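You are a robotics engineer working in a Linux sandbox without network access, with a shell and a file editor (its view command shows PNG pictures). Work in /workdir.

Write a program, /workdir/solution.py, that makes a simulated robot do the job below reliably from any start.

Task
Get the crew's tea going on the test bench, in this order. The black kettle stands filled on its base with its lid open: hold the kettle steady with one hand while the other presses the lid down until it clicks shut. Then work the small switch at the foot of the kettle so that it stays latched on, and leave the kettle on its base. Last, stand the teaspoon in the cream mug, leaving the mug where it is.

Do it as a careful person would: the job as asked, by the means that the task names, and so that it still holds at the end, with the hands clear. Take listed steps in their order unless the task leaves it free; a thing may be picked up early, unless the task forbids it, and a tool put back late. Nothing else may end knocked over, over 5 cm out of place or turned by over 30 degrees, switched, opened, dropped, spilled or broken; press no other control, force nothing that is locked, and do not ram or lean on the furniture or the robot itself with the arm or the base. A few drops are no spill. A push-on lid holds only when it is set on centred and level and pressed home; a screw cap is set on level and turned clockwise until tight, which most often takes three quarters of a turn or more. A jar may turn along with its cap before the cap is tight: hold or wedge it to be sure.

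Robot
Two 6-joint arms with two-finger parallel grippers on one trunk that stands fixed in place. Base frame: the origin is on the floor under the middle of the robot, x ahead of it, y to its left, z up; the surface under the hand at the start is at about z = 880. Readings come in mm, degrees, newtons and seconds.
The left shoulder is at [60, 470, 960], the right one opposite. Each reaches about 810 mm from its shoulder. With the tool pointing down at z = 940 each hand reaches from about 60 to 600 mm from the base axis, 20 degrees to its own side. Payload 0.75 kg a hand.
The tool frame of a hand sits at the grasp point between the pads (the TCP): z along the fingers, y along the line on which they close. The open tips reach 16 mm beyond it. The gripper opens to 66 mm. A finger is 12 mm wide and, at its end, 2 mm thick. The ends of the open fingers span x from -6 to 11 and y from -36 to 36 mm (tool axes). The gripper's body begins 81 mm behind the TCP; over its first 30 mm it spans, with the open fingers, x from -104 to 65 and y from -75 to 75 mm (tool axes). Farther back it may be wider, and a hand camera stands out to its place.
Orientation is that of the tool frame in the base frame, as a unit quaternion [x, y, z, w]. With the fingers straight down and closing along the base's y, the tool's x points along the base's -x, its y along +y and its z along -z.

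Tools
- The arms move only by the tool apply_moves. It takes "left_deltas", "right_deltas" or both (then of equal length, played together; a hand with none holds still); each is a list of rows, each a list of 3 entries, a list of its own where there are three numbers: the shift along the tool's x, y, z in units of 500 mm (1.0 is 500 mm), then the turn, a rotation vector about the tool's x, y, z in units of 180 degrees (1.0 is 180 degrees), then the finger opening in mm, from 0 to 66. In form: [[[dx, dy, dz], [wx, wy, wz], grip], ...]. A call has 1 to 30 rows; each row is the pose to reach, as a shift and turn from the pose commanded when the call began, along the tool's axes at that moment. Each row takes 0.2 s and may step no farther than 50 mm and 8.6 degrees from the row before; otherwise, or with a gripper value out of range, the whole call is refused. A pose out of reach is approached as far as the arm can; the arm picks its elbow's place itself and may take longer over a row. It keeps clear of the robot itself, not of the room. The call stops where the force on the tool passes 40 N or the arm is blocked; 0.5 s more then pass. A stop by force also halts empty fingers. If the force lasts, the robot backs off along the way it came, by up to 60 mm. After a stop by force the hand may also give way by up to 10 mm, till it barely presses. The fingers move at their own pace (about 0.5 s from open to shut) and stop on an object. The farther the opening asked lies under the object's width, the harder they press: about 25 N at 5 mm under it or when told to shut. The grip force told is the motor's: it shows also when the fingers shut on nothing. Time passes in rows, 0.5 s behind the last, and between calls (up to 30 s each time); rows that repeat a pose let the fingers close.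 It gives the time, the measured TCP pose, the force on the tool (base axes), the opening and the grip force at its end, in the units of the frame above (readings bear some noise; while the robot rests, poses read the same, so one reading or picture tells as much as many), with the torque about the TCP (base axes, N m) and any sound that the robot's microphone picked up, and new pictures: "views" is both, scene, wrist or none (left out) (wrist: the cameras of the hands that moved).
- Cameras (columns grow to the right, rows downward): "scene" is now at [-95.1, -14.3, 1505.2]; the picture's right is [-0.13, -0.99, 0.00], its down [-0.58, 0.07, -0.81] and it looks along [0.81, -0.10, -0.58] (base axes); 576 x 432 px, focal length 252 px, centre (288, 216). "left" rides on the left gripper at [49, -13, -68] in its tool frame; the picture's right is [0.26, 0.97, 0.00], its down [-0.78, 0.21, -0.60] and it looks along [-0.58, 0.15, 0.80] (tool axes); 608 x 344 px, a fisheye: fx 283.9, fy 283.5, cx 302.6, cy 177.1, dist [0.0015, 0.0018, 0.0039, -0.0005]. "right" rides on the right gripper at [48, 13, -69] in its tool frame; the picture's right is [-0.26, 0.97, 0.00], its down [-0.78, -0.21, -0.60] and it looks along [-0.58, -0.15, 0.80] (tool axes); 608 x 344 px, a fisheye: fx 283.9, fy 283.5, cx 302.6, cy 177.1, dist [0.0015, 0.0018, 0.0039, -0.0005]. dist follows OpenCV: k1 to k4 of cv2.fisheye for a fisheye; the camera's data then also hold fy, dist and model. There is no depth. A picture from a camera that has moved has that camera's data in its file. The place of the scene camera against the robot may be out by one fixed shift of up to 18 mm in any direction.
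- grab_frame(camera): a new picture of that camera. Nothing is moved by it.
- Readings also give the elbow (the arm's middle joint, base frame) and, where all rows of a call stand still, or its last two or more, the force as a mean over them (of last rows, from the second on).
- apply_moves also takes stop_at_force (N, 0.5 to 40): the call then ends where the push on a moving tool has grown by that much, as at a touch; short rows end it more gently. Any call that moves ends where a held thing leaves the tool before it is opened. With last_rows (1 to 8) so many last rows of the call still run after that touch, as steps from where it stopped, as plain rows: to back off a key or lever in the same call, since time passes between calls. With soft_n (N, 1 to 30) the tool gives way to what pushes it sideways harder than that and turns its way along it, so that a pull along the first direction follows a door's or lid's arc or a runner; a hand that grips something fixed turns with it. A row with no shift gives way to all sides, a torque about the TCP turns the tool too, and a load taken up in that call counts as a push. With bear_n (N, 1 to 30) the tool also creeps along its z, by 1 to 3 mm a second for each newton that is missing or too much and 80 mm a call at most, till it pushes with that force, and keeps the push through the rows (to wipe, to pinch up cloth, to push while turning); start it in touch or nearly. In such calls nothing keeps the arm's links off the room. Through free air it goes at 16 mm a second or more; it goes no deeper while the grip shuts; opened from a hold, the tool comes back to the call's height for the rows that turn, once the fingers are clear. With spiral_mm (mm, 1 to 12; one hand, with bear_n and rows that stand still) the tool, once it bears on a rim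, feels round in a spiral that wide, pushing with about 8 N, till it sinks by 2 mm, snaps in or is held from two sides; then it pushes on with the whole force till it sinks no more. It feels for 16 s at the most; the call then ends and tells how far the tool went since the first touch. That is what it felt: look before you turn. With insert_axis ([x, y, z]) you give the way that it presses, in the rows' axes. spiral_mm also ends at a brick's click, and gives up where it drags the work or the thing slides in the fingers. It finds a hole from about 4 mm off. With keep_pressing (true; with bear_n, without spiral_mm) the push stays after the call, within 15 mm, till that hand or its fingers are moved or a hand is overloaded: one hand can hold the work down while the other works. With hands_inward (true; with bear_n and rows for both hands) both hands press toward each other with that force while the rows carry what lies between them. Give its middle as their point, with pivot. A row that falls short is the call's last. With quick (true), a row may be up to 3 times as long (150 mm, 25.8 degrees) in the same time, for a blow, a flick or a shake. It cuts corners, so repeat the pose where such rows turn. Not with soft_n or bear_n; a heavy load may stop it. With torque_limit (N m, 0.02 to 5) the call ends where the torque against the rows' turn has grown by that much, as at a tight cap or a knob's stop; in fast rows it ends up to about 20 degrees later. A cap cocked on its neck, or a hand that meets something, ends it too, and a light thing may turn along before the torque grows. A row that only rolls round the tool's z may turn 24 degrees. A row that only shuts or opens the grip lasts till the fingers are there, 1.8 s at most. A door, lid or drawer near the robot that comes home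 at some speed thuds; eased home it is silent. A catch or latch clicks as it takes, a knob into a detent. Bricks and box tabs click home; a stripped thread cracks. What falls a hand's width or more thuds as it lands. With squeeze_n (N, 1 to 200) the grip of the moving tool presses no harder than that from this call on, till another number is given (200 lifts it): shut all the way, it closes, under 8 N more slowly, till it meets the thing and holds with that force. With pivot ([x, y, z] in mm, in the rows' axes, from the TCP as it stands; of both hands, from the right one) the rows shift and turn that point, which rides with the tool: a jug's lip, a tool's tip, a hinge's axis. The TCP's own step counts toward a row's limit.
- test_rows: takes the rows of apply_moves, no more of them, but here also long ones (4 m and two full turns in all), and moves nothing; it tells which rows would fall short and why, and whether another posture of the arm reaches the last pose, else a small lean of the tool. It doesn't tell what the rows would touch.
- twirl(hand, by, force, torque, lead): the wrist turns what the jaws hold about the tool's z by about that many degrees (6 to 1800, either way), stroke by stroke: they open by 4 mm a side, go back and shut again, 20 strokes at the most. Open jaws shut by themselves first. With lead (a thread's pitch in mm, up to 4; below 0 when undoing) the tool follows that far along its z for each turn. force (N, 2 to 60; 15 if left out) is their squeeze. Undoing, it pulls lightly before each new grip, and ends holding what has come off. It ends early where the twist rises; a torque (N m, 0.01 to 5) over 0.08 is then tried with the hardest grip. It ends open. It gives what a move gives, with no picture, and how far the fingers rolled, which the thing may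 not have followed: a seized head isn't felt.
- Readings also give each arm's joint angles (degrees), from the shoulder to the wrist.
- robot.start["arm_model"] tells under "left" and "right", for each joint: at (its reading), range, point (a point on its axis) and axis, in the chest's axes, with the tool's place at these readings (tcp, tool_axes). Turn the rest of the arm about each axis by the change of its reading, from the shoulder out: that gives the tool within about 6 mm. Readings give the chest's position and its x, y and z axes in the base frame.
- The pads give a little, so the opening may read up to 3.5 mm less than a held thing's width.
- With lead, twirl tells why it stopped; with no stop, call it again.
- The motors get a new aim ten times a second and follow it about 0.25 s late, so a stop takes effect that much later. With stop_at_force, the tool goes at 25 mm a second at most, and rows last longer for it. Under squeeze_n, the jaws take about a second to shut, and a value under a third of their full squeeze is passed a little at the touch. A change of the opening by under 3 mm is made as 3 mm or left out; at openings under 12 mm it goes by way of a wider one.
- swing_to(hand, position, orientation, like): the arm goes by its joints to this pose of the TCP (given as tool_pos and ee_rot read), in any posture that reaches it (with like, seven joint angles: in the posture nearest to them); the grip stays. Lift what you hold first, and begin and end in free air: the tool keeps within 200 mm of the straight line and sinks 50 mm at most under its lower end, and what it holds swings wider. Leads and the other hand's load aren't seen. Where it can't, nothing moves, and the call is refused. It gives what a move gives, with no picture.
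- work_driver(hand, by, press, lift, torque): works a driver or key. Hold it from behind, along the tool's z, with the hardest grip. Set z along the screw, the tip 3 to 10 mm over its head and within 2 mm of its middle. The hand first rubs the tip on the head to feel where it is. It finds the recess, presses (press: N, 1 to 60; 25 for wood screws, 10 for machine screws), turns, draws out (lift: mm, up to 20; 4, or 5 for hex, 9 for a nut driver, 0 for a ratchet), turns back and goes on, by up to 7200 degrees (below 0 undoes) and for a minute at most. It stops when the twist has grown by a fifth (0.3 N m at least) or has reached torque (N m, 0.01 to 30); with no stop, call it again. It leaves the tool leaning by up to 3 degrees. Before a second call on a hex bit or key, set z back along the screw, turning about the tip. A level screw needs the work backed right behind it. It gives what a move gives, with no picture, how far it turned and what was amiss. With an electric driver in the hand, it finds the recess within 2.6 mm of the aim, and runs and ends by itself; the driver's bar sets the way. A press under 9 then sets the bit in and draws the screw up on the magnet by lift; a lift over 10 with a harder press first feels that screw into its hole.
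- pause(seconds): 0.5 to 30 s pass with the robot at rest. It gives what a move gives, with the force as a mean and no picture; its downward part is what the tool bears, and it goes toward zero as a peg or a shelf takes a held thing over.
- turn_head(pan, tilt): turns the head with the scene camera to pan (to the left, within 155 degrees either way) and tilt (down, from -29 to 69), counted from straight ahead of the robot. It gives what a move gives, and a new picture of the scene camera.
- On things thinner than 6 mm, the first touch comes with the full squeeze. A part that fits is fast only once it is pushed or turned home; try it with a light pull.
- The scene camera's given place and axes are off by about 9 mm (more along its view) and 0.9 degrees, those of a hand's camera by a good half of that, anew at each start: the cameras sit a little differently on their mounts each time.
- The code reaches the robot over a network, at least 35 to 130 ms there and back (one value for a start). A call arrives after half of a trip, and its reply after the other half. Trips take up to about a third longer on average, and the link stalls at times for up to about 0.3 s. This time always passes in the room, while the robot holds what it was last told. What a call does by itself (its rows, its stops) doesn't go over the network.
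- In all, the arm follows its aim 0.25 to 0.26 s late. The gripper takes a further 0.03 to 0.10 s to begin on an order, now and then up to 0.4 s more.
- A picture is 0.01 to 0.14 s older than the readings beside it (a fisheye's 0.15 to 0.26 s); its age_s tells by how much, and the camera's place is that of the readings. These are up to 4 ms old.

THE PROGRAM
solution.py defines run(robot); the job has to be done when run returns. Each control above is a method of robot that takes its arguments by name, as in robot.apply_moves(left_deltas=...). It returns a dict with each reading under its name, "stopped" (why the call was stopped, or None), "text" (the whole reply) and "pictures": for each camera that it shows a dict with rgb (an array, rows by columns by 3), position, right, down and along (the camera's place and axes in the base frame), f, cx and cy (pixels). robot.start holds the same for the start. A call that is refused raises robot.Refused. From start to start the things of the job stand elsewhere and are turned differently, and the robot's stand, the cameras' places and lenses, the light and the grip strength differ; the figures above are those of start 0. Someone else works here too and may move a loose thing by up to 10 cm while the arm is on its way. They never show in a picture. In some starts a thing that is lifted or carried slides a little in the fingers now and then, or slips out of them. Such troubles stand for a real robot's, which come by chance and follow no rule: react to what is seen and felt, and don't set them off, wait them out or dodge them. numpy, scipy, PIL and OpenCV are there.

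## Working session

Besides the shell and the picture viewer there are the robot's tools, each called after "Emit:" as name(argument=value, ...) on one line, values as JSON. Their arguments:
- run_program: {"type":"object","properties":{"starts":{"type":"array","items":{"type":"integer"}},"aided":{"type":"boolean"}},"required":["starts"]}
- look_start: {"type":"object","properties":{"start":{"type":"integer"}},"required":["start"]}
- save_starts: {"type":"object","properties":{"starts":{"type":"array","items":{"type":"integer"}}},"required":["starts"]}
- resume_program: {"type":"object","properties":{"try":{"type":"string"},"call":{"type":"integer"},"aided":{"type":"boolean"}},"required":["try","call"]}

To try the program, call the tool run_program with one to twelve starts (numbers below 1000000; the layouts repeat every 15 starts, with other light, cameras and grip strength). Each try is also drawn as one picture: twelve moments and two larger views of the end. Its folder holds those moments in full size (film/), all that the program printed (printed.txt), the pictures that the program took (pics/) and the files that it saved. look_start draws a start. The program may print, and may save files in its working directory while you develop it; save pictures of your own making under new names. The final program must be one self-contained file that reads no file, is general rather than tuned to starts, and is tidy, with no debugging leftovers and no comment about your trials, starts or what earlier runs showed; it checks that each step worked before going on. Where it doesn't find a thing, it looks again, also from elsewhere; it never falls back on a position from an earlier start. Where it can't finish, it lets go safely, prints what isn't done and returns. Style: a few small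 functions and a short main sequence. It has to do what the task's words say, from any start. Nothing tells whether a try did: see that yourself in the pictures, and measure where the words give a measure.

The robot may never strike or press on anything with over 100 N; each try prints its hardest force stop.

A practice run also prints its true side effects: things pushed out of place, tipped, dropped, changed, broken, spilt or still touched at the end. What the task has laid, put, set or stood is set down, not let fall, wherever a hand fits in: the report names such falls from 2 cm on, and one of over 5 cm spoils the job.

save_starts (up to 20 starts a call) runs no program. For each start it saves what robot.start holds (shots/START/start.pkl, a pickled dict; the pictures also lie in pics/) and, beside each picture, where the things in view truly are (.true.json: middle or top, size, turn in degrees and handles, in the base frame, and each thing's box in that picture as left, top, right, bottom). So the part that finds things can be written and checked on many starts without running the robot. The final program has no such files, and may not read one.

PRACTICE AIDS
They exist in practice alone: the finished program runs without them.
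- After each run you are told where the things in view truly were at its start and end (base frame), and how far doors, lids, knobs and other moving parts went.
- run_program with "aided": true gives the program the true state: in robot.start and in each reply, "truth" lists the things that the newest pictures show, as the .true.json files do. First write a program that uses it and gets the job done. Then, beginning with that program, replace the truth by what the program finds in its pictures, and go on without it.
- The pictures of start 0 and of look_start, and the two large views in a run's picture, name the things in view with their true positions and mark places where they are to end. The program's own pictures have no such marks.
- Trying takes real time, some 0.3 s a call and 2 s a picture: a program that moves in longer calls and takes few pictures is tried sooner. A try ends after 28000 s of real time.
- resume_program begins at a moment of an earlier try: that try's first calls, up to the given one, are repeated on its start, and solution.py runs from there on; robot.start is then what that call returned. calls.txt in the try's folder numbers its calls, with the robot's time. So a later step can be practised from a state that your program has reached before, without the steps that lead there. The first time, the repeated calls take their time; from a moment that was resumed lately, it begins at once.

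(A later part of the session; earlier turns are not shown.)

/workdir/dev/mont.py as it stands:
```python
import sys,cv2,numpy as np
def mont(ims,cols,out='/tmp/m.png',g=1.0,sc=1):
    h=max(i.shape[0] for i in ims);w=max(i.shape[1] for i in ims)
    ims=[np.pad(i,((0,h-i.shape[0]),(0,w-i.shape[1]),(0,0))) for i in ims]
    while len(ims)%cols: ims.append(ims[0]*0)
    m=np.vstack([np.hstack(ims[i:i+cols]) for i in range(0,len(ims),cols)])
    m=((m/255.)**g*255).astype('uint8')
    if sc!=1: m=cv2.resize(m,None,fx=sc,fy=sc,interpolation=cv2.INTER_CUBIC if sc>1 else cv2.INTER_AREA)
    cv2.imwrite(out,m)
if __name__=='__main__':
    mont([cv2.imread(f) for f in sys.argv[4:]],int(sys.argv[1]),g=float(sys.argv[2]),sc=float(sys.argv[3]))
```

View /tmp/m.png

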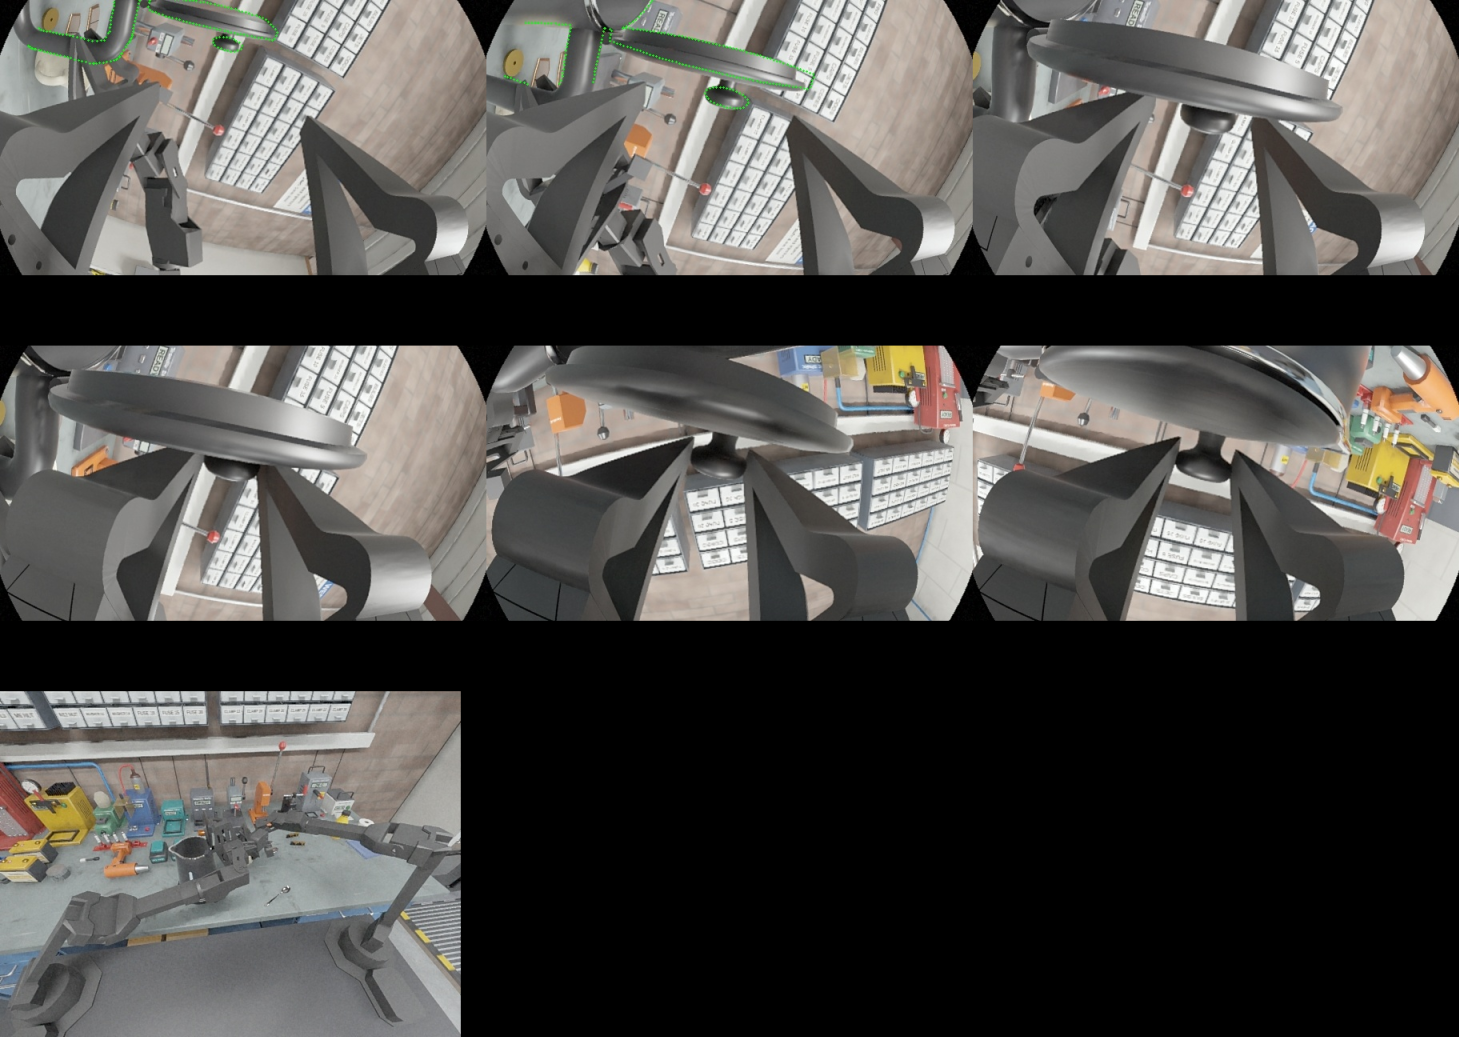

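```bash
cd /workdir; ls; ls dev src; cat dev/build.sh; wc -l src/*.py; cat src/a_geo.py src/b_shapes.py
```

```text
__pycache__
dev
pics
runs
shots
solution.py
src
start0
summ.py
dev:
build.sh
du.py
dv.py
e1.py
e2.py
e3.py
e4.py
fing.pkl
fing.py
fr.py
geo.py
hooks.py
kfit.pkl
kin.py
kinlib.py
kmodel.py
kviews.pkl
lib0.py
mont.py
o1.py
o2.py
r1.py
t1.py
t10.py
t11.py
t2.py
t3.py
t4.py
t5.py
t6.py
t7.py
t8.py
t9.py
tmp.py
vis.py

src:
a_geo.py
b_shapes.py
c_vis.py
d_find.py
e_arm.py
f_kettle.py
g_spoon.py
z_main.py
#!/bin/bash
# build.sh [final|peek|...]
cd /workdir
if [ "$1" = final ]; then cat src/*.py | grep -v '#dbg' > solution.py
else cat src/*.py dev/hooks.py > solution.py; [ "$1" = peek ] && echo "PEEK = True" >> solution.py; fi
python3 -m py_compile solution.py && wc -l solution.py
   79 src/a_geo.py
   34 src/b_shapes.py
  134 src/c_vis.py
   74 src/d_find.py
  127 src/e_arm.py
   94 src/f_kettle.py
  141 src/g_spoon.py
    8 src/z_main.py
  691 total
"""Shut the kettle's lid, switch the kettle on and stand the teaspoon in the mug.

Units are mm and degrees; poses are 4x4 matrices in the base frame. The fingers lie some way from
where the motors read them, so each thing is measured again by the hand's own camera as it nears.
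"""
import cv2
import numpy as np
from scipy.ndimage import map_coordinates, maximum_filter
from scipy.optimize import least_squares
from scipy.spatial.transform import Rotation as Rot

BENCH = 880.0
UP = np.array([0.0, 0.0, 1.0])


class Trouble(Exception):
    """A step could not be carried out."""


# ---------------------------------------------------------------- geometry

def unit(v):
    return v / (np.linalg.norm(v, axis=-1, keepdims=True) + 1e-12)


def frame(position=(0, 0, 0), rotation=np.eye(3)):
    pose = np.eye(4)
    pose[:3, :3], pose[:3, 3] = rotation, position
    return pose


def shift(x=0.0, y=0.0, z=0.0):
    return frame((x, y, z))


def turn(axis, degrees):
    return frame(rotation=Rot.from_euler(axis, degrees, degrees=True).as_matrix())


def aim(heading, dip, roll):
    """Tool pointing to `heading` and `dip` below level; at roll 0 its camera is underneath."""
    return turn("z", heading) @ turn("y", dip + 90) @ turn("z", roll)


def apply(pose, points):
    return np.asarray(points, float) @ pose[:3, :3].T + pose[:3, 3]


def moved_to(pose, position):
    return frame(position, pose[:3, :3])


def heading_of(pose):
    return np.degrees(np.arctan2(pose[1, 0], pose[0, 0]))


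def gap(a, b):
    """Distance and angle between two poses."""
    return np.linalg.norm(a[:3, 3] - b[:3, 3]), np.degrees(Rot.from_matrix(a[:3, :3].T @ b[:3, :3]).magnitude())


def between(a, b, part):
    spin = Rot.from_matrix(a[:3, :3].T @ b[:3, :3]).as_rotvec()
    return frame(a[:3, 3] + part * (b - a)[:3, 3], a[:3, :3] @ Rot.from_rotvec(part * spin).as_matrix())


def ring(radius, z, y=0.0, n=48):
    a = np.linspace(0, 2 * np.pi, n, endpoint=False)
    return np.c_[radius * np.cos(a), y + radius * np.sin(a), np.full(n, z)]


def lathe(*profile, y=0.0):
    return np.vstack([ring(radius, z, y) for radius, z in profile])


def box(xs, ys, zs):
    return np.array([[x, y, z] for x in xs for y in ys for z in zs], float)


# ---------------------------------------------------------------- shapes, as lists of convex parts

BALL = np.vstack([ring(np.cos(a), np.sin(a), n=16) for a in np.radians(range(-80, 81, 20))])

# The kettle's frame is on the bench under its axis, with the handle toward -y.
KETTLE_BODY = [lathe((89.5, 0), (89.5, 25)), lathe((78.3, 24), (70.1, 118), (58.4, 212))]
HANDLE_LINE = [(-55, 194), (-97, 197), (-115, 190), (-123, 171), (-127, 86), (-119, 68), (-100, 60), (-68, 60)]
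HANDLE_GRIP = np.array([0.0, -124.0, 160.0])
SWITCH = turn("z", 210)
SWITCH_TOP = np.array([116.0, 0.0, 41.0])
HINGE = shift(0, -62, 215)
LID_OPEN = 82.0
KNOB = np.array([0.0, 75.5, 22.5])

MUG_RADIUS, MUG_HEIGHT, MUG_FLOOR = 39.0, 95.0, 8.0
MUG = [lathe((MUG_RADIUS - 3, 0), (MUG_RADIUS, 5), (MUG_RADIUS, MUG_HEIGHT))]


def kettle_shape(lid_angle):
    spout = np.array([[0, 80.6, 212], [25, 54, 212], [-25, 54, 212], [0, 60, 170]])
    handle = [np.vstack([11 * BALL + [0, *a], 11 * BALL + [0, *b]]) for a, b in zip(HANDLE_LINE, HANDLE_LINE[1:])]
    switch = [box([97.6, 127.3], [-12.8, 12.8], [38.8, 41.2]), box([70, 100], [-7, 7], [35, 41])]
    disc = np.minimum(lathe((58.4, -4.6), (58.4, 1.8), (35, 6.3), (5, 8.9), y=63.5), [99, 105.4, 99])
    lid = [apply(HINGE @ turn("x", lid_angle), part) for part in (disc, BALL * [13, 13, 5] + KNOB)]
    return [*KETTLE_BODY, spout, *handle, *(apply(SWITCH, part) for part in switch), *lid]


def finger_shape(opening):
    """The two fingertips, then the two finger roots, in the tool frame."""
    tip = np.array([[16.0, 48.0, -14.0], [8.4, 33.6, 16.5], [-1.2, 33.1, 15.8], [-14.9, 36.7, -24.0]])
    root = np.vstack([tip[[0, 3]], box([-30, 22], [37, 68], [-45, -70]), [[20, 66, -28]]])
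    return [(part + [0, opening / 2 - 33, 0]) * [1, side, 1] for part in (tip, root) for side in (-1, 1)]
```

```bash
cd /workdir; cat src/c_vis.py src/d_find.py
```

```text
# ---------------------------------------------------------------- fitting shapes to pictures

class View:
    """A picture with its camera. `pivot` is the point about which the camera's aim may be off."""

    def __init__(self, picture, offset=(0, 0, 0), pivot=None, hiders=()):
        self.lens = picture
        self.axes = Rot.from_matrix(np.c_[picture["right"], picture["down"], picture["along"]]).as_matrix()
        self.eye = picture["position"] + self.axes @ offset
        self.pivot = self.eye if pivot is None else pivot
        self.hiders = hiders
        self.f = picture["f"]
        self.colour = np.log(picture["rgb"].astype(np.float32) + 12)
        self.light = cv2.GaussianBlur(self.colour.max(2), (0, 0), 0.8)
        warmth = cv2.GaussianBlur(self.colour[..., 0] - self.colour[..., 2], (0, 0), 1.0)
        self.not_cream = 2 * abs(warmth - np.median(warmth) - 0.14) - self.light

    def pixels(self, rays):
        x, y, z = np.moveaxis(rays @ self.axes, -1, 0)
        lens = self.lens
        if "dist" in lens:
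            r = np.hypot(x, y) + 1e-9
            t = np.arctan2(r, z)
            scale = np.where(t < 1.03, t * np.polyval([*lens["dist"][::-1], 1], t * t) / r, np.nan)
        else:
            scale = 1 / np.where(z > 0, z, np.nan)
        return lens["cx"] + self.f * x * scale, lens["cy"] + lens.get("fy", self.f) * y * scale

    def sample(self, image, rays):
        u, v = self.pixels(rays)
        return map_coordinates(image, np.nan_to_num([v, u], nan=-9), order=1, cval=np.nan)

    def contrast(self, image, rays, normals, width):
        """How much the image rises across an outline, from `width` pixels inside to as many outside."""
        across = normals * width / self.f
        return np.nan_to_num(self.sample(image, rays + across) - self.sample(image, rays - across))

    def edges(self, image, rays, normals, reach):
        """Offset and height of the best rising edge within `reach` pixels of each outline point."""
        offsets = np.arange(-reach - 1, reach + 1.1, 0.5) / self.f
        line = self.sample(image, rays[:, None] + offsets[:, None] * normals[:, None])
        rise, offsets = line[:, 4:] - line[:, :-4], offsets[2:-2]
        seen = np.isfinite(rise[:, len(offsets) // 2])
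        rise = np.nan_to_num(rise)
        best = (rise * (1 - 0.5 * (offsets / offsets[-1]) ** 2)).argmax(1)
        return offsets[best], rise[np.arange(len(best)), best], seen


def cone(rays):
    """Corner rays and outward wall normals of the cone of sight around a convex part."""
    axis = unit(unit(rays).mean(0))
    side = unit(np.cross(axis, [0.31, 0.53, 0.79]))
    flat = rays @ np.c_[side, np.cross(axis, side)] / np.maximum(rays @ axis, 1)[:, None]
    corners = rays[cv2.convexHull(flat.astype(np.float32), returnPoints=False).ravel()]
    walls = unit(np.cross(corners, np.roll(corners, -1, 0)))
    return corners, -walls * np.sign(walls @ axis)[:, None]


def outline(view, shape, pose, step=0.015):
    """Points and outward normals along the visible silhouette of a shape."""
    cones = [cone(apply(pose, part) - view.eye) for part in shape]
    covers = [(walls, -0.001) for _, walls in cones] + [(cone(part - view.eye)[1], 0.02) for part in view.hiders]
    points, normals = [], []
    for i, (corners, walls) in enumerate(cones):
        ends = np.roll(corners, -1, 0)
        run = np.r_[0, np.cumsum(np.linalg.norm(unit(ends) - unit(corners), axis=1))]
        at = np.interp(np.arange(step / 2, run[-1], step), run, np.arange(len(run)))
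        k = at.astype(int)
        rays = corners[k] + (at - k)[:, None] * (ends - corners)[k]
        free = np.ones(len(k), bool)
        for cover, margin in covers[:i] + covers[i + 1:]:
            free &= (unit(rays) @ cover.T).max(1) > margin
        points.append(view.eye + rays[free])
        normals.append(walls[k][free])
    return np.vstack(points), np.vstack(normals)


def nudged(pose, change, pivot):
    """A pose after a shift (3 numbers), a turn about its own z (1) and a tilt about the pivot (3)."""
    tilt = frame(pivot, Rot.from_rotvec(np.radians(change[4:])).as_matrix()) @ frame(-pivot)
    return tilt @ frame(change[:3]) @ pose @ turn("z", change[3])


def refine(view, image, shape, guess, spread, change):
    """Pull the outline onto the edges near it. Gives the change, and which points in sight match."""
    for reach in (12, 8, 5, 3, 2):
        pose = nudged(guess, change, view.pivot)
        points, normals = outline(view, shape, pose)
        offsets, rise, seen = view.edges(image, unit(points - view.eye), normals, reach)
        own = apply(np.linalg.inv(pose), points)
        weight = np.clip(rise / 0.12, 0, 1) * seen

        def misfit(c):
            rays = unit(apply(nudged(guess, c, view.pivot), own) - view.eye)
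            off = (np.sum(rays * normals, 1) - offsets) * view.f / max(reach / 4, 0.7)
            return np.r_[0.5 * weight * np.sign(off) * np.sqrt(np.log1p(off ** 2)), c / spread]

        change = least_squares(misfit, change, x_scale=spread, max_nfev=12).x
    return change, ((weight > 0.5) & (abs(offsets) * view.f <= 1.5))[seen]


def fit(view, image, shape, guess, spread, search=60, tries=3):
    """Pose of a shape that is dark in `image`, near a guess, and the share of its outline that matches."""
    spread = np.array(spread, float)
    points, normals = outline(view, shape, guess, step=0.025)
    if len(points) < 12:
        return guess, 0.0
    rays, middle = unit(points - view.eye), points.mean(0) - view.eye
    side = unit(np.cross(middle, view.axes[:, 0]))
    grid = np.arange(-search, search + 1, 3) / view.f
    spins = np.stack(np.meshgrid(grid, grid), -1) @ [side, unit(np.cross(middle, side))]
    rise = view.contrast(image, rays + np.cross(spins[:, :, None], rays), normals, 4)
    score = np.clip(rise / 0.36, -0.3, 1).sum(-1)
    starts = [np.r_[np.cross(spins[peak], middle), 0, 0, 0, 0] for peak in peaks(score, tries)]
    results = [refine(view, image, shape, guess, spread, start) for start in starts]
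    change, matches = max(results, key=lambda r: r[1].sum() - np.sum((r[0] / spread) ** 2))
    return nudged(guess, change, view.pivot), matches.sum() / max(len(matches), 20)


def peaks(score, count):
    tops = [tuple(at) for at in np.argwhere(score == maximum_filter(score, 5))]
    return sorted(tops, key=lambda at: -score[at])[:count]


def camera_offset(picture, tool):
    """Where a hand camera really sits, along its own axes, as told by the open fingertips."""
    fingers = finger_shape(66)
    view = View(picture, hiders=[apply(tool, root + [0, 0, 7]) for root in fingers[2:]])
    guesses = [frame(depth * view.axes[:, 2]) @ tool for depth in (0, -6, 6, -12, 12)]
    fits = [fit(view, view.light, fingers[:2], guess, [4, 4, 4, 0.01, 0.01, 0.01, 0.01], 36, 2) for guess in guesses]
    seen, share = max(fits, key=lambda f: f[1])
    return view.axes.T @ (tool - seen)[:3, 3], share


# ---------------------------------------------------------------- finding the things

def upright_place(view, image, shape):
    """The place on the bench, within the arms' range, that best matches a round upright shape."""
    spins = Rot.from_euler("z", np.arange(-75, 75, 0.6)[:, None], degrees=True).as_matrix()
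    places, scores = [], []
    for distance in range(250, 1000, 8):
        rays_to = np.array([distance, 0, BENCH - view.eye[2]])
        points, normals = outline(view, shape, frame(view.eye + rays_to))
        rise = view.contrast(image, unit(points - view.eye) @ spins.swapaxes(1, 2), normals @ spins.swapaxes(1, 2), 2)
        place = view.eye + spins @ rays_to
        within = (abs(place[:, 0] - 430) < 270) & (abs(place[:, 1]) < 600)
        places.append(place)
        scores.append(np.clip(rise / 0.45, -1, 1).mean(1) * within)
    i, j = peaks(np.array(scores), 1)[0]
    return places[i][j]


def spot_kettle(view, lid_angle):
    shape, spread = kettle_shape(lid_angle), [15, 15, 5, 15, 0.3, 0.3, 0.3]
    place = upright_place(view, view.light, KETTLE_BODY)
    fits = [fit(view, view.light, shape, frame(place) @ turn("z", yaw), spread, 6, 1) for yaw in (0, -25, 25, -50, 50)]
    return max(fits, key=lambda f: f[1])


def spot_mug(view):
    place = upright_place(view, view.not_cream, MUG)
    return fit(view, view.not_cream, MUG, frame(place), [15, 15, 5, 0.01, 0.3, 0.3, 0.3], 3, 1)


def spoon_stencils(heading, cell):
    """Masks of the bowl, the handle and the bare bench around them, as seen from above."""
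    grid = np.arange(-90, 90.1, cell)
    x, y = np.moveaxis(np.stack(np.meshgrid(grid, grid, indexing="ij"), -1) @ turn("z", heading)[:2, :2], -1, 0)

    def bowl(grow):
        return np.hypot((x - 47) / (23 + grow), y / (14.5 + grow)) < 1

    def handle(grow):
        return (abs(x + 23) < 47 + grow) & (abs(y) < 2.6 + grow)

    around = (bowl(13) | handle(13)) & ~(bowl(5) | handle(6))
    return [mask / np.float32(mask.sum()) for mask in (bowl(-1), handle(0), around)]


def metal_marks(view, places):
    """For a grid of places: how much each looks like bright metal, and how much unlike bare bench."""
    red, green, blue = (view.sample(view.colour[..., k], places - view.eye) for k in range(3))
    seen = np.isfinite(red)
    layers = np.nan_to_num(np.dstack([(red + green + blue) / 3 - 4, 6 * (red - green), 3 * (green - blue)]))
    ground = (cv2.medianBlur(np.clip(layers * 64 + 128.5, 0, 255).astype(np.uint8), 31) - 128.0) / 64
    marks = np.clip(abs(layers - ground)[..., 0] / 0.2, 0, 1) + np.clip((layers - ground)[..., 1] / 0.3, -0.5, 1)
    plain = seen & (layers[..., 0] > 0.3) & (cv2.blur(abs(marks), (15, 15)) < 0.4)
    bench = np.median(ground[plain], 0) if plain.any() else 9
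    foreign = np.clip(np.linalg.norm(layers - bench, axis=2) / 0.3 - 1, 0, 1)
    return np.float32(marks / 2 * seen), np.float32(np.maximum(foreign, 0.5 * ~seen))


def spot_spoon(view, middle=(430, 0), half=(290, 620), cell=2.0):
    """The spoon's pose (x toward its bowl) within a rectangle on the bench, and how well it matches."""
    xs, ys = (np.arange(m - h, m + h, cell) for m, h in zip(middle, half))
    places = np.stack(np.meshgrid(xs, ys, [BENCH + 7], indexing="ij"), -1)[:, :, 0]
    marks, foreign = metal_marks(view, places)
    best = (frame(), -1.0)
    for heading in range(0, 360, 4):
        masks = spoon_stencils(heading, cell)
        bowl, handle, around = (cv2.filter2D(a, -1, b) for a, b in zip((marks, marks, abs(marks) + foreign), masks))
        score = (np.minimum(bowl, 2.5 * handle) + np.minimum(bowl, handle)) / 2 - around
        at = np.unravel_index(score.argmax(), score.shape)
        if score[at] > best[1]:
            best = (frame(places[at] - 7 * UP) @ turn("z", heading), score[at])
    return best
```

```bash
cd /workdir; cat src/e_arm.py src/f_kettle.py
```

```text
# ---------------------------------------------------------------- the arms

JOINTS = [0, 1, 3, 4, 5, 6]
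FRICTION = np.array([0.1, 0.8, 0.45, 0.15, 0.2, 0.15])  # degrees by which each joint trails its command
SAG = np.array([0.0, -0.9, -0.15, 0.0, 0.0, 0.0])


class Arm:
    """One arm with its gripper and camera."""

    def __init__(self, robot, side):
        self.robot, self.side = robot, side
        model = robot.start["arm_model"][side]
        chest = frame(robot.start["chest position"], np.transpose(robot.start["chest axes"]))
        self.zero, self.limits = (np.array(model[key])[JOINTS] for key in ("at", "range"))
        self.points = apply(chest, model["point"])[JOINTS]
        self.axes = unit(np.array(model["axis"]) @ chest[:3, :3].T)[JOINTS]
        self.tool = chest @ frame(model["tcp"], Rot.from_matrix(np.transpose(model["tool_axes"])).as_matrix())
        self.way, self.opening, self.clicks = np.zeros(6), 66.0, 0
        self.read(robot.start)
        self.home = self.joints
        self.camera, share = camera_offset(robot.start["pictures"][side], self.pose)
        note(side, "camera", self.camera, share)  #dbg

    def read(self, reply):
        side = self.side
        self.pose = frame(reply[side + "_tool_pos"], Rot.from_quat(reply[side + "_ee_rot"]).as_matrix())
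        self.joints = self.nearest(self.pose, np.array(reply[side + "_joint angles"])[JOINTS], 0)[0]
        self.width, self.stopped = reply[side + "_grip_width"], reply.get("stopped")
        self.clicks += "click" in str(reply.get("heard"))
        logreply(self, reply)  #dbg

    def chain(self, joints):
        """Tool pose, and a point and an axis for each joint."""
        spins = Rot.from_rotvec(self.axes * np.radians(joints - self.zero)[:, None]).as_matrix()
        link, points, axes = frame(), [], []
        for point, axis, spin in zip(self.points, self.axes, spins):
            points.append(apply(link, point))
            axes.append(link[:3, :3] @ axis)
            link = link @ frame(point - spin @ point, spin)
        return link @ self.tool, np.array(points), np.array(axes)

    def nearest(self, pose, joints, margin):
        """Joint angles near the given ones that come closest to a pose, and what they miss it by."""
        for _ in range(40):
            now, points, axes = self.chain(joints)
            miss = np.r_[(pose - now)[:3, 3], 200 * Rot.from_matrix(pose[:3, :3] @ now[:3, :3].T).as_rotvec()]
            if np.linalg.norm(miss) < 0.1:
                break
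            rates = np.c_[np.cross(axes, now[:3, 3] - points), 200 * axes]
            step = np.degrees(np.linalg.solve(rates @ rates.T + 100 * np.eye(6), rates @ miss))
            joints = np.clip(joints + step / max(1, abs(step).max() / 25), *(self.limits + [margin, -margin]).T)
        return joints, np.linalg.norm(miss)

    def solve(self, poses, joints, margin=2.5):
        """Joint angles for one pose after the other, or None if one is out of reach."""
        path = []
        for pose in poses:
            joints, miss = self.nearest(pose, joints, margin)
            if miss > 1.5:
                return None
            path.append(joints)
        return path

    def follow(self, path, pace=35.0, **options):
        """Run through joint positions at `pace` mm a row, leading each joint by its friction."""
        aims = [self.joints + SAG + FRICTION * self.way]
        for last, joints in zip([self.joints, *path], path):
            self.way = np.clip(self.way + (joints - last) / 0.1, -1, 1)
            begin, end = aims[-1], joints + SAG + FRICTION * self.way
            probes = [self.chain(angles)[0] for angles in np.linspace(begin, end, 5)]
            distance, angle = 4 * np.max([gap(a, b) for a, b in zip(probes, probes[1:])], 0)
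            count = int(max(distance / pace, angle / 6, abs(end - begin).max() / 9)) + 1
            aims += list(np.linspace(begin, end, count + 1)[1:])
        poses = [self.chain(joints)[0] for joints in aims + aims[-1:]]
        for i in range(0, len(poses) - 1, 30):
            steps = [np.linalg.inv(poses[i]) @ pose for pose in poses[i + 1:i + 31]]
            self.send(steps, **options)
            if self.stopped:
                self.way = np.zeros(6)
                return False
        return True

    def send(self, steps, **options):
        rows = [[(step[:3, 3] / 500).round(6).tolist(),
                 (Rot.from_matrix(step[:3, :3]).as_rotvec() / np.pi).round(6).tolist(), self.opening] for step in steps]
        self.read(self.robot.apply_moves(**{self.side + "_deltas": rows}, **options))

    def move(self, *poses, pace=35.0, **options):
        """Move in straight lines. Tells whether the move ran to its end."""
        line = []
        for begin, end in zip([self.pose, *poses], poses):
            distance, angle = gap(begin, end)
            count = int(max(distance / (0.7 * pace), angle / 4)) + 1
            line += [between(begin, end, (i + 1) / count) for i in range(count)]
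        path = self.solve(line, self.joints, margin=1)
        if path is None:
            raise Trouble(f"the {self.side} hand cannot reach a pose it needs")
        done = self.follow(path, pace, **options)
        notemove(self, poses[-1])  #dbg
        return done

    def reach(self, pose, pace=35.0, within=2.0):
        """Move to a pose through free air, and correct what the soft joints leave over."""
        for _ in range(4):
            if not self.move(pose, pace=pace):
                raise Trouble(f"the {self.side} hand was stopped: {self.stopped}")
            if gap(self.pose, pose)[0] < within:
                break

    def swing(self, joints):
        pose = self.chain(joints)[0]
        self.way = np.sign(joints - self.joints)
        self.read(self.robot.swing_to(hand=self.side, position=pose[:3, 3].tolist(), like=np.insert(joints, 2, 0).tolist(),
                                      orientation=Rot.from_matrix(pose[:3, :3]).as_quat().tolist()))
        notemove(self, pose)  #dbg

    def grip(self, opening, squeeze=200):
        self.opening = opening
        self.send([frame()], squeeze_n=squeeze)
        return self.width

    def look(self):
        picture = self.robot.grab_frame(camera=self.side)["pictures"][self.side]
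        return View(picture, self.camera, self.pose[:3, 3], [apply(self.pose, part) for part in finger_shape(self.width)])


# ---------------------------------------------------------------- the kettle

FIRST_LOOK = [20, 20, 15, 3, 3, 3, 3]  # how far off a guess may be: shift, heading, tilt of the hand
NEXT_LOOK = [6, 6, 6, 1.5, 1.5, 1.5, 1.5]
PADS = shift(-3.5, 0, -6)  # the tool, seen from the middle of its pads


def survey(robot, name, spot, enough):
    """Find a thing with the head camera, turning the head until it shows."""
    for pan, tilt in ((-8, 46), (-30, 52), (20, 52), (-8, 64), (-45, 40), (40, 40)):
        view = View(robot.turn_head(pan=pan, tilt=tilt)["pictures"]["scene"])
        pose, match = spot(view)
        note("survey", name, pose[:3, 3], round(heading_of(pose)), round(match, 2))  #dbg
        if match >= enough:
            return frame([*pose[:2, 3], BENCH]) @ turn("z", heading_of(pose))
    raise Trouble(f"the {name} was not found")


def measure_kettle(arm, guess, station, lid_angle, spread):
    """Go to a station given in the kettle's frame, and measure the kettle from there."""
    arm.reach(guess @ station, within=8)
    view = arm.look()
    kettle, match = fit(view, view.light, kettle_shape(lid_angle), guess, spread, search=3 * spread[0])
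    notefit(arm, view, kettle_shape(lid_angle), guess, kettle, match)  #dbg
    if match < 0.5:
        raise Trouble(f"the {arm.side} hand's camera does not show the kettle where it should be")
    return kettle


def hold_kettle(right, kettle):
    grip = frame(HANDLE_GRIP) @ aim(90, 40, 180)
    right.move(frame([330, -350, 1200]) @ aim(40, 60, 100))
    kettle = measure_kettle(right, kettle, grip @ shift(z=-150), LID_OPEN, FIRST_LOOK)
    kettle = measure_kettle(right, kettle, grip @ shift(z=-55), LID_OPEN, NEXT_LOOK)
    right.reach(kettle @ grip, pace=12)
    if not 15 < right.grip(0) < 32:
        raise Trouble("the kettle's handle is not between the fingers")


def on_knob(lid_angle, slant):
    """The tool's pose on the lid's knob, in the kettle's frame; `slant` is its angle to the open lid."""
    dip = np.interp(lid_angle, [0, 45], [28, slant])
    return HINGE @ turn("x", lid_angle) @ frame(KNOB) @ aim(0, dip, 0) @ PADS


def shut_lid(left, kettle):
    left.follow(left.solve([kettle @ shift(-160, 70, 40) @ on_knob(LID_OPEN, 0)], left.home + [80, 20, 0, -80, -20, 0]))
    kettle = measure_kettle(left, kettle, shift(-130, 0, 0) @ on_knob(LID_OPEN, 0), LID_OPEN, FIRST_LOOK)
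    slant = next((slant for slant in (12, 10, 8, 6, 4, 2) if left.solve(
        [kettle @ shift(x) @ on_knob(LID_OPEN, slant) for x in (-50, 8)], left.joints, margin=4)), 0)
    note("slant", slant)  #dbg
    kettle = measure_kettle(left, kettle, shift(-45) @ on_knob(LID_OPEN, slant), LID_OPEN, NEXT_LOOK)
    left.grip(44)
    left.reach(kettle @ on_knob(LID_OPEN, slant), pace=10, within=2)
    peek(left, 'at knob', ['left', 'scene'])  #dbg
    left.grip(0, squeeze=6)
    peek(left, "gripped")  #dbg
    left.move(*(kettle @ on_knob(angle, slant) for angle in range(76, 21, -6)), pace=12)
    peek(left, "arc")  #dbg
    for angle in range(16, -17, -4):
        pose = kettle @ on_knob(angle, slant)
        left.move(pose, pace=5)
        if (left.pose - pose)[2, 3] > (3 if left.clicks else 12):
            break
    peek(left, "pressed")  #dbg
    left.grip(50)
    left.move(shift(z=50) @ left.pose, shift(-110, 80, 90) @ left.pose)
    left.grip(66)
    left.follow([left.home])


def let_go(arm, back=110):
    arm.grip(66)
    arm.move(arm.pose @ shift(z=-back), pace=20)


def switch_on(right, kettle):
    goal = SWITCH @ frame(SWITCH_TOP) @ aim(180, 55, 90) @ shift(-3.5, 0, -16)
    right.move(kettle @ shift(-130, -200, 240) @ aim(60, 50, 130))
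    kettle = measure_kettle(right, kettle, goal @ shift(z=-130), 0, FIRST_LOOK)
    kettle = measure_kettle(right, kettle, goal @ shift(z=-45), 0, NEXT_LOOK)
    touch = kettle @ goal
    right.grip(0)
    right.reach(shift(z=15) @ touch, pace=12, within=8)
    for depth in range(0, 25, 4):
        right.move(shift(z=-depth) @ touch, pace=5)
        if right.clicks:
            break
    right.move(shift(z=20) @ touch, shift(z=20) @ touch @ shift(z=-60))
    right.grip(66)
    peek(right, "after switch")  #dbg
    right.move(kettle @ shift(-130, -200, 240) @ aim(60, 50, 100))
```

```bash
cd /workdir; cat src/g_spoon.py src/z_main.py; cat dev/hooks.py; cat /tmp/tail.py; cat dev/du.py
```

```text
# ---------------------------------------------------------------- the spoon

SPOON_TIP = np.array([70.0, 0.0, 8.0])
PINCH_AT = -46.0  # along the spoon, from its middle
HAND = np.vstack([box([-5, 10], [-16, 16], [16]), box([-25, 22], [-48, 0, 48], [-40]),
                  box([-104, -60, -20, 20, 65], [-75, -25, 25, 75], [-81, -115]), ring(50, -160, n=8), ring(50, -215, n=8)])


def clearance(points, kettle, mug):
    """Least distance of points from the kettle and from the mug, whichever way its handle stands."""
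    posts = [(kettle, 90, 30), (kettle, 75, 245), (kettle @ shift(y=-100), 38, 210), (kettle @ SWITCH @ shift(112), 20, 45),
             (mug, MUG_RADIUS, MUG_HEIGHT), (mug, 72, 80)]
    return min(np.maximum(np.linalg.norm(points[:, :2] - foot[:2, 3], axis=1) - radius, points[:, 2] - BENCH - height).min()
               for foot, radius, height in posts)


def crowding(arm, path, points, kettle, mug):
    """A cost that grows as the forearm, or points that ride with the tool, come near the kettle or the mug."""
    cost = 0
    for joints in path:
        pose, hinges, _ = arm.chain(joints)
        forearm = np.linspace(hinges[2], apply(pose, [0, 0, -200]), 6) - 60 * UP
        cost += max(0, 35 - clearance(np.vstack([apply(pose, points), forearm]), kettle, mug)) ** 2 / 6
    return cost


def arched(begin, end):
    """A path in joint angles that rises on its way."""
    return list(np.linspace(begin, end, 12) - np.outer(np.sin(np.linspace(0, np.pi, 12)), [0, 10, 4, 0, -14, 0]))


def pinch(lean, skew):
    """The tool's pose at the spoon's handle, in the spoon's frame, with the fingertips on the bench."""
    return shift(PINCH_AT) @ aim(skew, 90 - lean, 0) @ shift(-8.5, 0, -16)


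def standing(heading, held):
    """The tool's pose, in the mug's frame, that stands the spoon on the mug's floor."""
    spoon = turn("z", heading + 180) @ shift(8, 0, MUG_FLOOR) @ turn("y", 78) @ frame(-SPOON_TIP)
    return spoon @ np.linalg.inv(held)


def plan_pinch(arm, spoon, kettle, mug):
    """The best way to take the spoon, and the joint angles above it."""
    plans = []
    for lean in (30, 20, 10, 0):
        for skew, roll in ((0, 100), (0, -100), (14, 100), (-14, -100), (14, -100), (-14, 100)):
            pose = spoon @ pinch(lean, skew)
            poses = [pose @ shift(z=-150), pose @ shift(z=-60), pose, shift(z=LIFT) @ pose]
            path = arm.solve(poses, arm.home + [45, 30, 0, 0, -30, roll], margin=8)
            if path and min(joints[4] for joints in path) > 12:
                plans.append((crowding(arm, path, HAND, kettle, mug) + 30 - lean + 5 * abs(skew), pinch(lean, skew), path[0]))
    if not plans:
        raise Trouble("the spoon lies out of reach")
    return min(plans, key=lambda plan: plan[0])[1:]


LIFT = 140.0
OVER_MUG = shift(z=MUG_HEIGHT + 25)


def plan_standing(arm, held, kettle, mug):
    """The best heading for standing the spoon in the mug, and the joint angles from which to see the mug."""
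    plans, points = [], np.vstack([HAND, apply(held, SPOON_TIP)])
    for heading in range(-30, 151, 15):
        pose = mug @ standing(heading, held)
        poses = [mug @ turn("z", heading) @ shift(-55, 0, 235) @ aim(0, 55, 180), OVER_MUG @ pose, pose]
        for roll in (130, -130):
            path = arm.solve(poses, arm.home + [30, 30, 0, 0.4 * roll, -50, roll], margin=8)
            if path and min(joints[4] for joints in path) > 20:
                cost = crowding(arm, path, HAND[10:], kettle, mug)
                cost += crowding(arm, arched(arm.joints, path[0]), points, kettle, mug)
                plans.append((cost + abs(path[0] - arm.joints).sum() / 10 + abs(heading - 75) / 3, heading, path[0]))
                note("", heading, roll, round(crowding(arm, path, HAND[10:], kettle, mug)), round(cost), path[-1].round(), loud=False)  #dbg
    if not plans:
        raise Trouble("the mug stands out of reach")
    note("standing plans", sorted((round(p[0]), p[1]) for p in plans)[:4])  #dbg
    return min(plans, key=lambda plan: plan[0])[1:]


def measure_spoon(arm, guess):
    view = arm.look()
    spoon, match = spot_spoon(view, guess[:2, 3], (150, 150))
    notefit(arm, view, [box([-70, 70], [-3, 3], [6, 8])], guess, spoon, float(match))  #dbg
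    return spoon


def measure_mug(arm, guess, spread):
    view = arm.look()
    mug, match = fit(view, view.not_cream, MUG, guess, spread, search=3 * spread[0])
    notefit(arm, view, MUG, guess, mug, match)  #dbg
    return mug


def touch_bench(arm, pose):
    """Lower the fingertips onto the bench, which is about at `pose`, and take the weight off them."""
    for depth in range(0, 50, 8):
        goal = shift(z=-depth) @ pose
        arm.move(goal, pace=5)
        if arm.pose[2, 3] - goal[2, 3] > 5:
            arm.send([np.linalg.inv(goal) @ arm.pose] * 2)
            notemove(arm, goal)  #dbg
            return
    raise Trouble("the bench was not felt under the spoon")


def stand_spoon(robot, arm, kettle):
    arm.follow(arched(arm.joints, arm.home))
    spoon, mug = survey(robot, "spoon", spot_spoon, 0.5), survey(robot, "mug", spot_mug, 0.75)
    grasp, above = plan_pinch(arm, spoon, kettle, mug)
    arm.follow(arched(arm.joints, above))
    spoon = measure_spoon(arm, spoon)
    arm.reach(spoon @ grasp @ shift(z=-60), within=8)
    spoon = measure_spoon(arm, spoon)
    arm.grip(28)
    arm.reach(shift(z=25) @ spoon @ grasp, within=8)
    peek(arm, "over spoon")  #dbg
    touch_bench(arm, spoon @ grasp)
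    peek(arm, "touched")  #dbg
    arm.grip(0)
    peek(arm, "pinched")  #dbg
    arm.move(shift(z=30) @ arm.pose, pace=10)
    arm.move(shift(z=LIFT - 30) @ arm.pose)
    peek(arm, "lifted", ["right", "scene"])  #dbg
    held = np.linalg.inv(grasp)
    heading, joints = plan_standing(arm, held, kettle, mug)
    arm.follow(arched(arm.joints, joints))
    mug = measure_mug(arm, mug, [20, 20, 15, 0.01, 3, 3, 3])
    arm.reach(mug @ OVER_MUG @ standing(heading, held), within=4)
    mug = measure_mug(arm, mug, [6, 6, 6, 0.01, 1.5, 1.5, 1.5])
    arm.reach(mug @ OVER_MUG @ standing(heading, held), within=4)
    peek(arm, "over mug", ["scene"])  #dbg
    arm.move(mug @ shift(z=5) @ standing(heading, held), pace=12)
    peek(arm, "in mug", ["right", "scene"])  #dbg
    arm.grip(30)
    peek(arm, "released")  #dbg
    arm.move(shift(z=40) @ arm.pose @ shift(z=-70), pace=15)
    arm.grip(66)
    peek(arm, "end", ["right", "scene"])  #dbg


def run(robot):
    left, right = Arm(robot, "left"), Arm(robot, "right")
    kettle = survey(robot, "kettle", lambda view: spot_kettle(view, LID_OPEN), 0.7)
    hold_kettle(right, kettle)
    shut_lid(left, kettle)
    let_go(right)
    switch_on(right, kettle)
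    stand_spoon(robot, right, kettle)


import pickle, traceback
np.set_printoptions(precision=1, suppress=True, linewidth=200)
LOG, NOTES, FITS = [], [], [0]
VERBOSE = False
def note(*a, loud=True):
    s = " ".join(f"{x:.2f}" if isinstance(x, float) else str(x) for x in a)
    NOTES.append(s)
    if loud and VERBOSE: print(s)
def logreply(arm, r):
    LOG.append({k: v for k, v in r.items() if k not in ("pictures", "text", "arm_model")})
    arm.last = r
    if r.get("heard") or r.get("stopped"): note("  !!", arm.side, r.get("clock"), r.get("heard"), r.get("stopped"))
def notemove(arm, pose):
    note("   mv", arm.side[0], "t", arm.last.get("clock"), arm.pose[:3, 3], "err", (arm.pose - pose)[:3, 3], round(gap(arm.pose, pose)[1], 1), "f", np.array(arm.last[arm.side + "_contact_force"]), "w", arm.width, "q", arm.joints.round(0), loud=False)
def draw(view, shape, pose, im=None, col=(0, 255, 0)):
    if im is None: im = ((view.lens["rgb"][:, :, ::-1] / 255.) ** .65 * 255).astype("uint8")
    u, v = view.pixels(outline(view, shape, pose)[0] - view.eye)
    for a, b in zip(u, v):
        if np.isfinite(a): cv2.circle(im, (int(a + .5), int(b + .5)), 1, col, -1)
    return im
def notefit(arm, view, shape, guess, pose, match):
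    FITS[0] += 1
    tilt = np.degrees(Rot.from_matrix(pose[:3, :3]).as_rotvec())
    note("fit", FITS[0], arm.side[0], pose[:3, 3], tilt, "moved at tcp", apply(pose @ np.linalg.inv(guess), view.pivot) - view.pivot, round(match, 2))
    cv2.imwrite(f"fit{FITS[0]:02d}.jpg", draw(view, shape, pose))
    LOG.append(dict(fit=FITS[0], lens=view.lens, camera=arm.camera, tool=arm.pose, width=arm.width, guess=guess, pose=pose))
def peek(arm, tag, cams=None):
    if not PEEK: return
    for cam in cams or [arm.side]:
        r = arm.robot.grab_frame(camera=cam)
        cv2.imwrite(f"peek{len(NOTES):03d}_{cam}.jpg", ((r["pictures"][cam]["rgb"][:, :, ::-1] / 255.) ** .65 * 255).astype("uint8"))
    note("peek", len(NOTES), tag, "w", arm.width, " ".join(f"{t['name'][-5:]}:{t['now']}" if "now" in t else f"{t['name'][-5:]}:{np.array(t['centre'],int)}/{t.get('yaw')}/{t.get('tilt')}" for t in r.get("truth", []) if t["name"] in ("kettle", "kettle lid", "kettle switch", "teaspoon", "mug")))
PEEK = False
_send, _swing = Arm.send, Arm.swing
def send(self, steps, **o):
    c = getattr(self, "cmd", self.pose); q0 = self.joints
    _send(self, steps, **o)
    self.cmd = self.pose if self.stopped else c @ steps[-1]
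    LOG.append(dict(side=self.side, lead=self.nearest(self.cmd, self.joints, -5)[0] - self.joints, q=self.joints, dq=self.joints - q0, way=self.way.copy(), swung=hasattr(self, "swung")))
def swing(self, joints):
    _swing(self, joints); self.cmd = self.chain(joints)[0]; self.swung = 1
Arm.send, Arm.swing = send, swing
_run = run
def run(robot):
    try: _run(robot)
    except Exception: note(traceback.format_exc()); print(traceback.format_exc()[-600:])
    open("notes.txt", "w").write("\n".join(NOTES) + "\n"); pickle.dump(LOG, open("log.pkl", "wb"))
def _run(robot):
    left, right = Arm(robot, "left"), Arm(robot, "right")
    kettle = survey(robot, "kettle", lambda view: spot_kettle(view, LID_OPEN), 0.7)
    spoon = survey(robot, "spoon", spot_spoon, 0.5)
    if kettle[0, 3] > 480:
        for p in (shift(0, -60, 60) @ aim(90, 55, 0), shift(0, -50, 25) @ aim(90, 48, 0), shift(0, -20, 60) @ aim(90, 90, 0)):
            for sg in (0, 180):
                q = right.solve([spoon @ turn("z", sg) @ p], right.home + [30, 0, 0, 0, -30, 0])
                if q: right.follow(q); v = right.look(); notefit(right, v, MUG, spoon, spoon, 0.); break
        right.move(shift(z=120) @ right.pose); right.follow([right.home])
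    hold_kettle(right, kettle)
    shut_lid(left, kettle)
    let_go(right)
import sys,pickle,json,glob,re,time
for f in sorted(glob.glob('/workdir/src/[a-y]_*.py')): exec(compile(open(f).read(),f,'exec'))
from mont import mont
np.set_printoptions(precision=1,suppress=True,linewidth=200)
def loadpic(f):
    c=json.load(open(f.replace('.png','.json'))); c={k:(np.array(v) if isinstance(v,list) else v) for k,v in c.items()}
    c['rgb']=cv2.imread(f)[:,:,::-1].copy(); return c
def shot(n):
    d=pickle.load(open(f'/workdir/shots/{n}/start.pkl','rb'))
    T={t['name']:t for t in json.load(open(glob.glob(f'/workdir/shots/{n}/pics/*scene.true.json')[0]))['things']}
    return d,T
def mugc(t):
    a=np.radians(t['yaw']); return np.array(t['centre'])-[19*np.cos(a),19*np.sin(a),47]
def show(view,shape,pose,sc=1,g=.65,col=(0,255,0),im=None):
    if im is None: im=cv2.resize(((view.lens['rgb'][:,:,::-1]/255.)**g*255).astype('uint8'),None,fx=sc,fy=sc,interpolation=cv2.INTER_CUBIC)
    u,v=view.pixels(outline(view,shape,pose,step=.015/sc)[0]-view.eye)
    for a,b in zip(u,v):
        if np.isfinite(a): cv2.circle(im,(int((a+.5)*sc),int((b+.5)*sc)),1 if sc>=1 else 0,col,-1)
    return im
def note(*a,**k): pass
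logreply=notemove=notefit=peek=note
class Fake:
    def __init__(s,n): s.start=shot(n)[0]
```

Emit:
run_program(starts=[3], aided=true)

```text
start 3: the program ran to its end; ended at 71 s after 42 calls; force stops 0; side effects: none; picture: runs/012_start3/film.png
truly, at the start (base frame, mm): kettle middle [520.0, 19.0, 994.0], turned -90.0 degrees; kettle lid middle [521.0, -3.0, 1152.0], turned to 81.7 degrees (shut 0.0, open 82.0); kettle switch middle [423.0, -5.0, 918.0], turned to 0.0 degrees (shut 0.0, open 14.0); teaspoon middle [386.0, -207.0, 887.0], turned -64.0 degrees; mug middle [547.0, -329.0, 927.0], turned -82.0 degrees
truly, at the end (base frame, mm): kettle middle [522.0, 20.0, 994.0], turned -89.0 degrees; kettle lid middle [522.0, 48.0, 1095.0], turned to -0.0 degrees (shut 0.0, open 82.0); kettle switch middle [426.0, -7.0, 918.0], turned to 0.0 degrees (shut 0.0, open 14.0); teaspoon middle [389.0, -207.0, 887.0], turned -65.0 degrees; mug middle [547.0, -329.0, 927.0], turned -82.0 degrees; kettle base middle [520.0, 50.0, 891.0], turned -90.0 degrees; used brake pad middle [721.0, -130.0, 883.0], turned -102.0 degrees; data logger middle [710.0, 20.0, 919.0], turned -82.0 degrees; fairing fastener middle [690.0, -314.0, 886.0], turned -62.0 degrees; fairing fastener middle [750.0, -302.0, 886.0], turned -76.0 degrees; brake pad middle [801.0, -120.0, 884.0], turned -85.0 degrees; data logger middle [800.0, 20.0, 919.0], turned -90.0 degrees; fairing fastener middle [810.0, -290.0, 886.0], turned -90.0 degrees; chain link middle [726.0, -419.0, 890.0], turned to -0.0 degrees (shut -50.0, open 50.0); gauge power switch middle [918.0, -160.0, 1012.0], turned to 0.0 degrees (shut 0.0, open 90.0); tool battery pack middle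 [730.0, 140.0, 911.0], turned -95.0 degrees
truly, parts that move: kettle lid turns from 0 (shut) to 82 (open) degrees: 81.7 at the start, -0 to 81.9 on the way, -0 at the end; kettle switch turns from 0 (shut) to 14 (open) degrees: 0 at the start, 0 to 0 on the way, 0 at the end; chain link turns from -50 (shut) to 50 (open) degrees: -0 at the start, -0 to -0 on the way, -0 at the end; chain link turns from -50 (shut) to 50 (open) degrees: -0 at the start, -0 to -0 on the way, -0 at the end; chain link turns from -50 (shut) to 50 (open) degrees: 0 at the start, 0 to 0 on the way, 0 at the end; chain link turns from -50 (shut) to 50 (open) degrees: -0 at the start, -0 to -0 on the way, -0 at the end; gauge power switch turns from 0 (shut) to 90 (open) degrees: 0 at the start, 0 to 0 on the way, 0 at the end; download button slides from 0 (shut) to 4 (open) mm: -0 at the start, -0 to -0 on the way, -0 at the end
```

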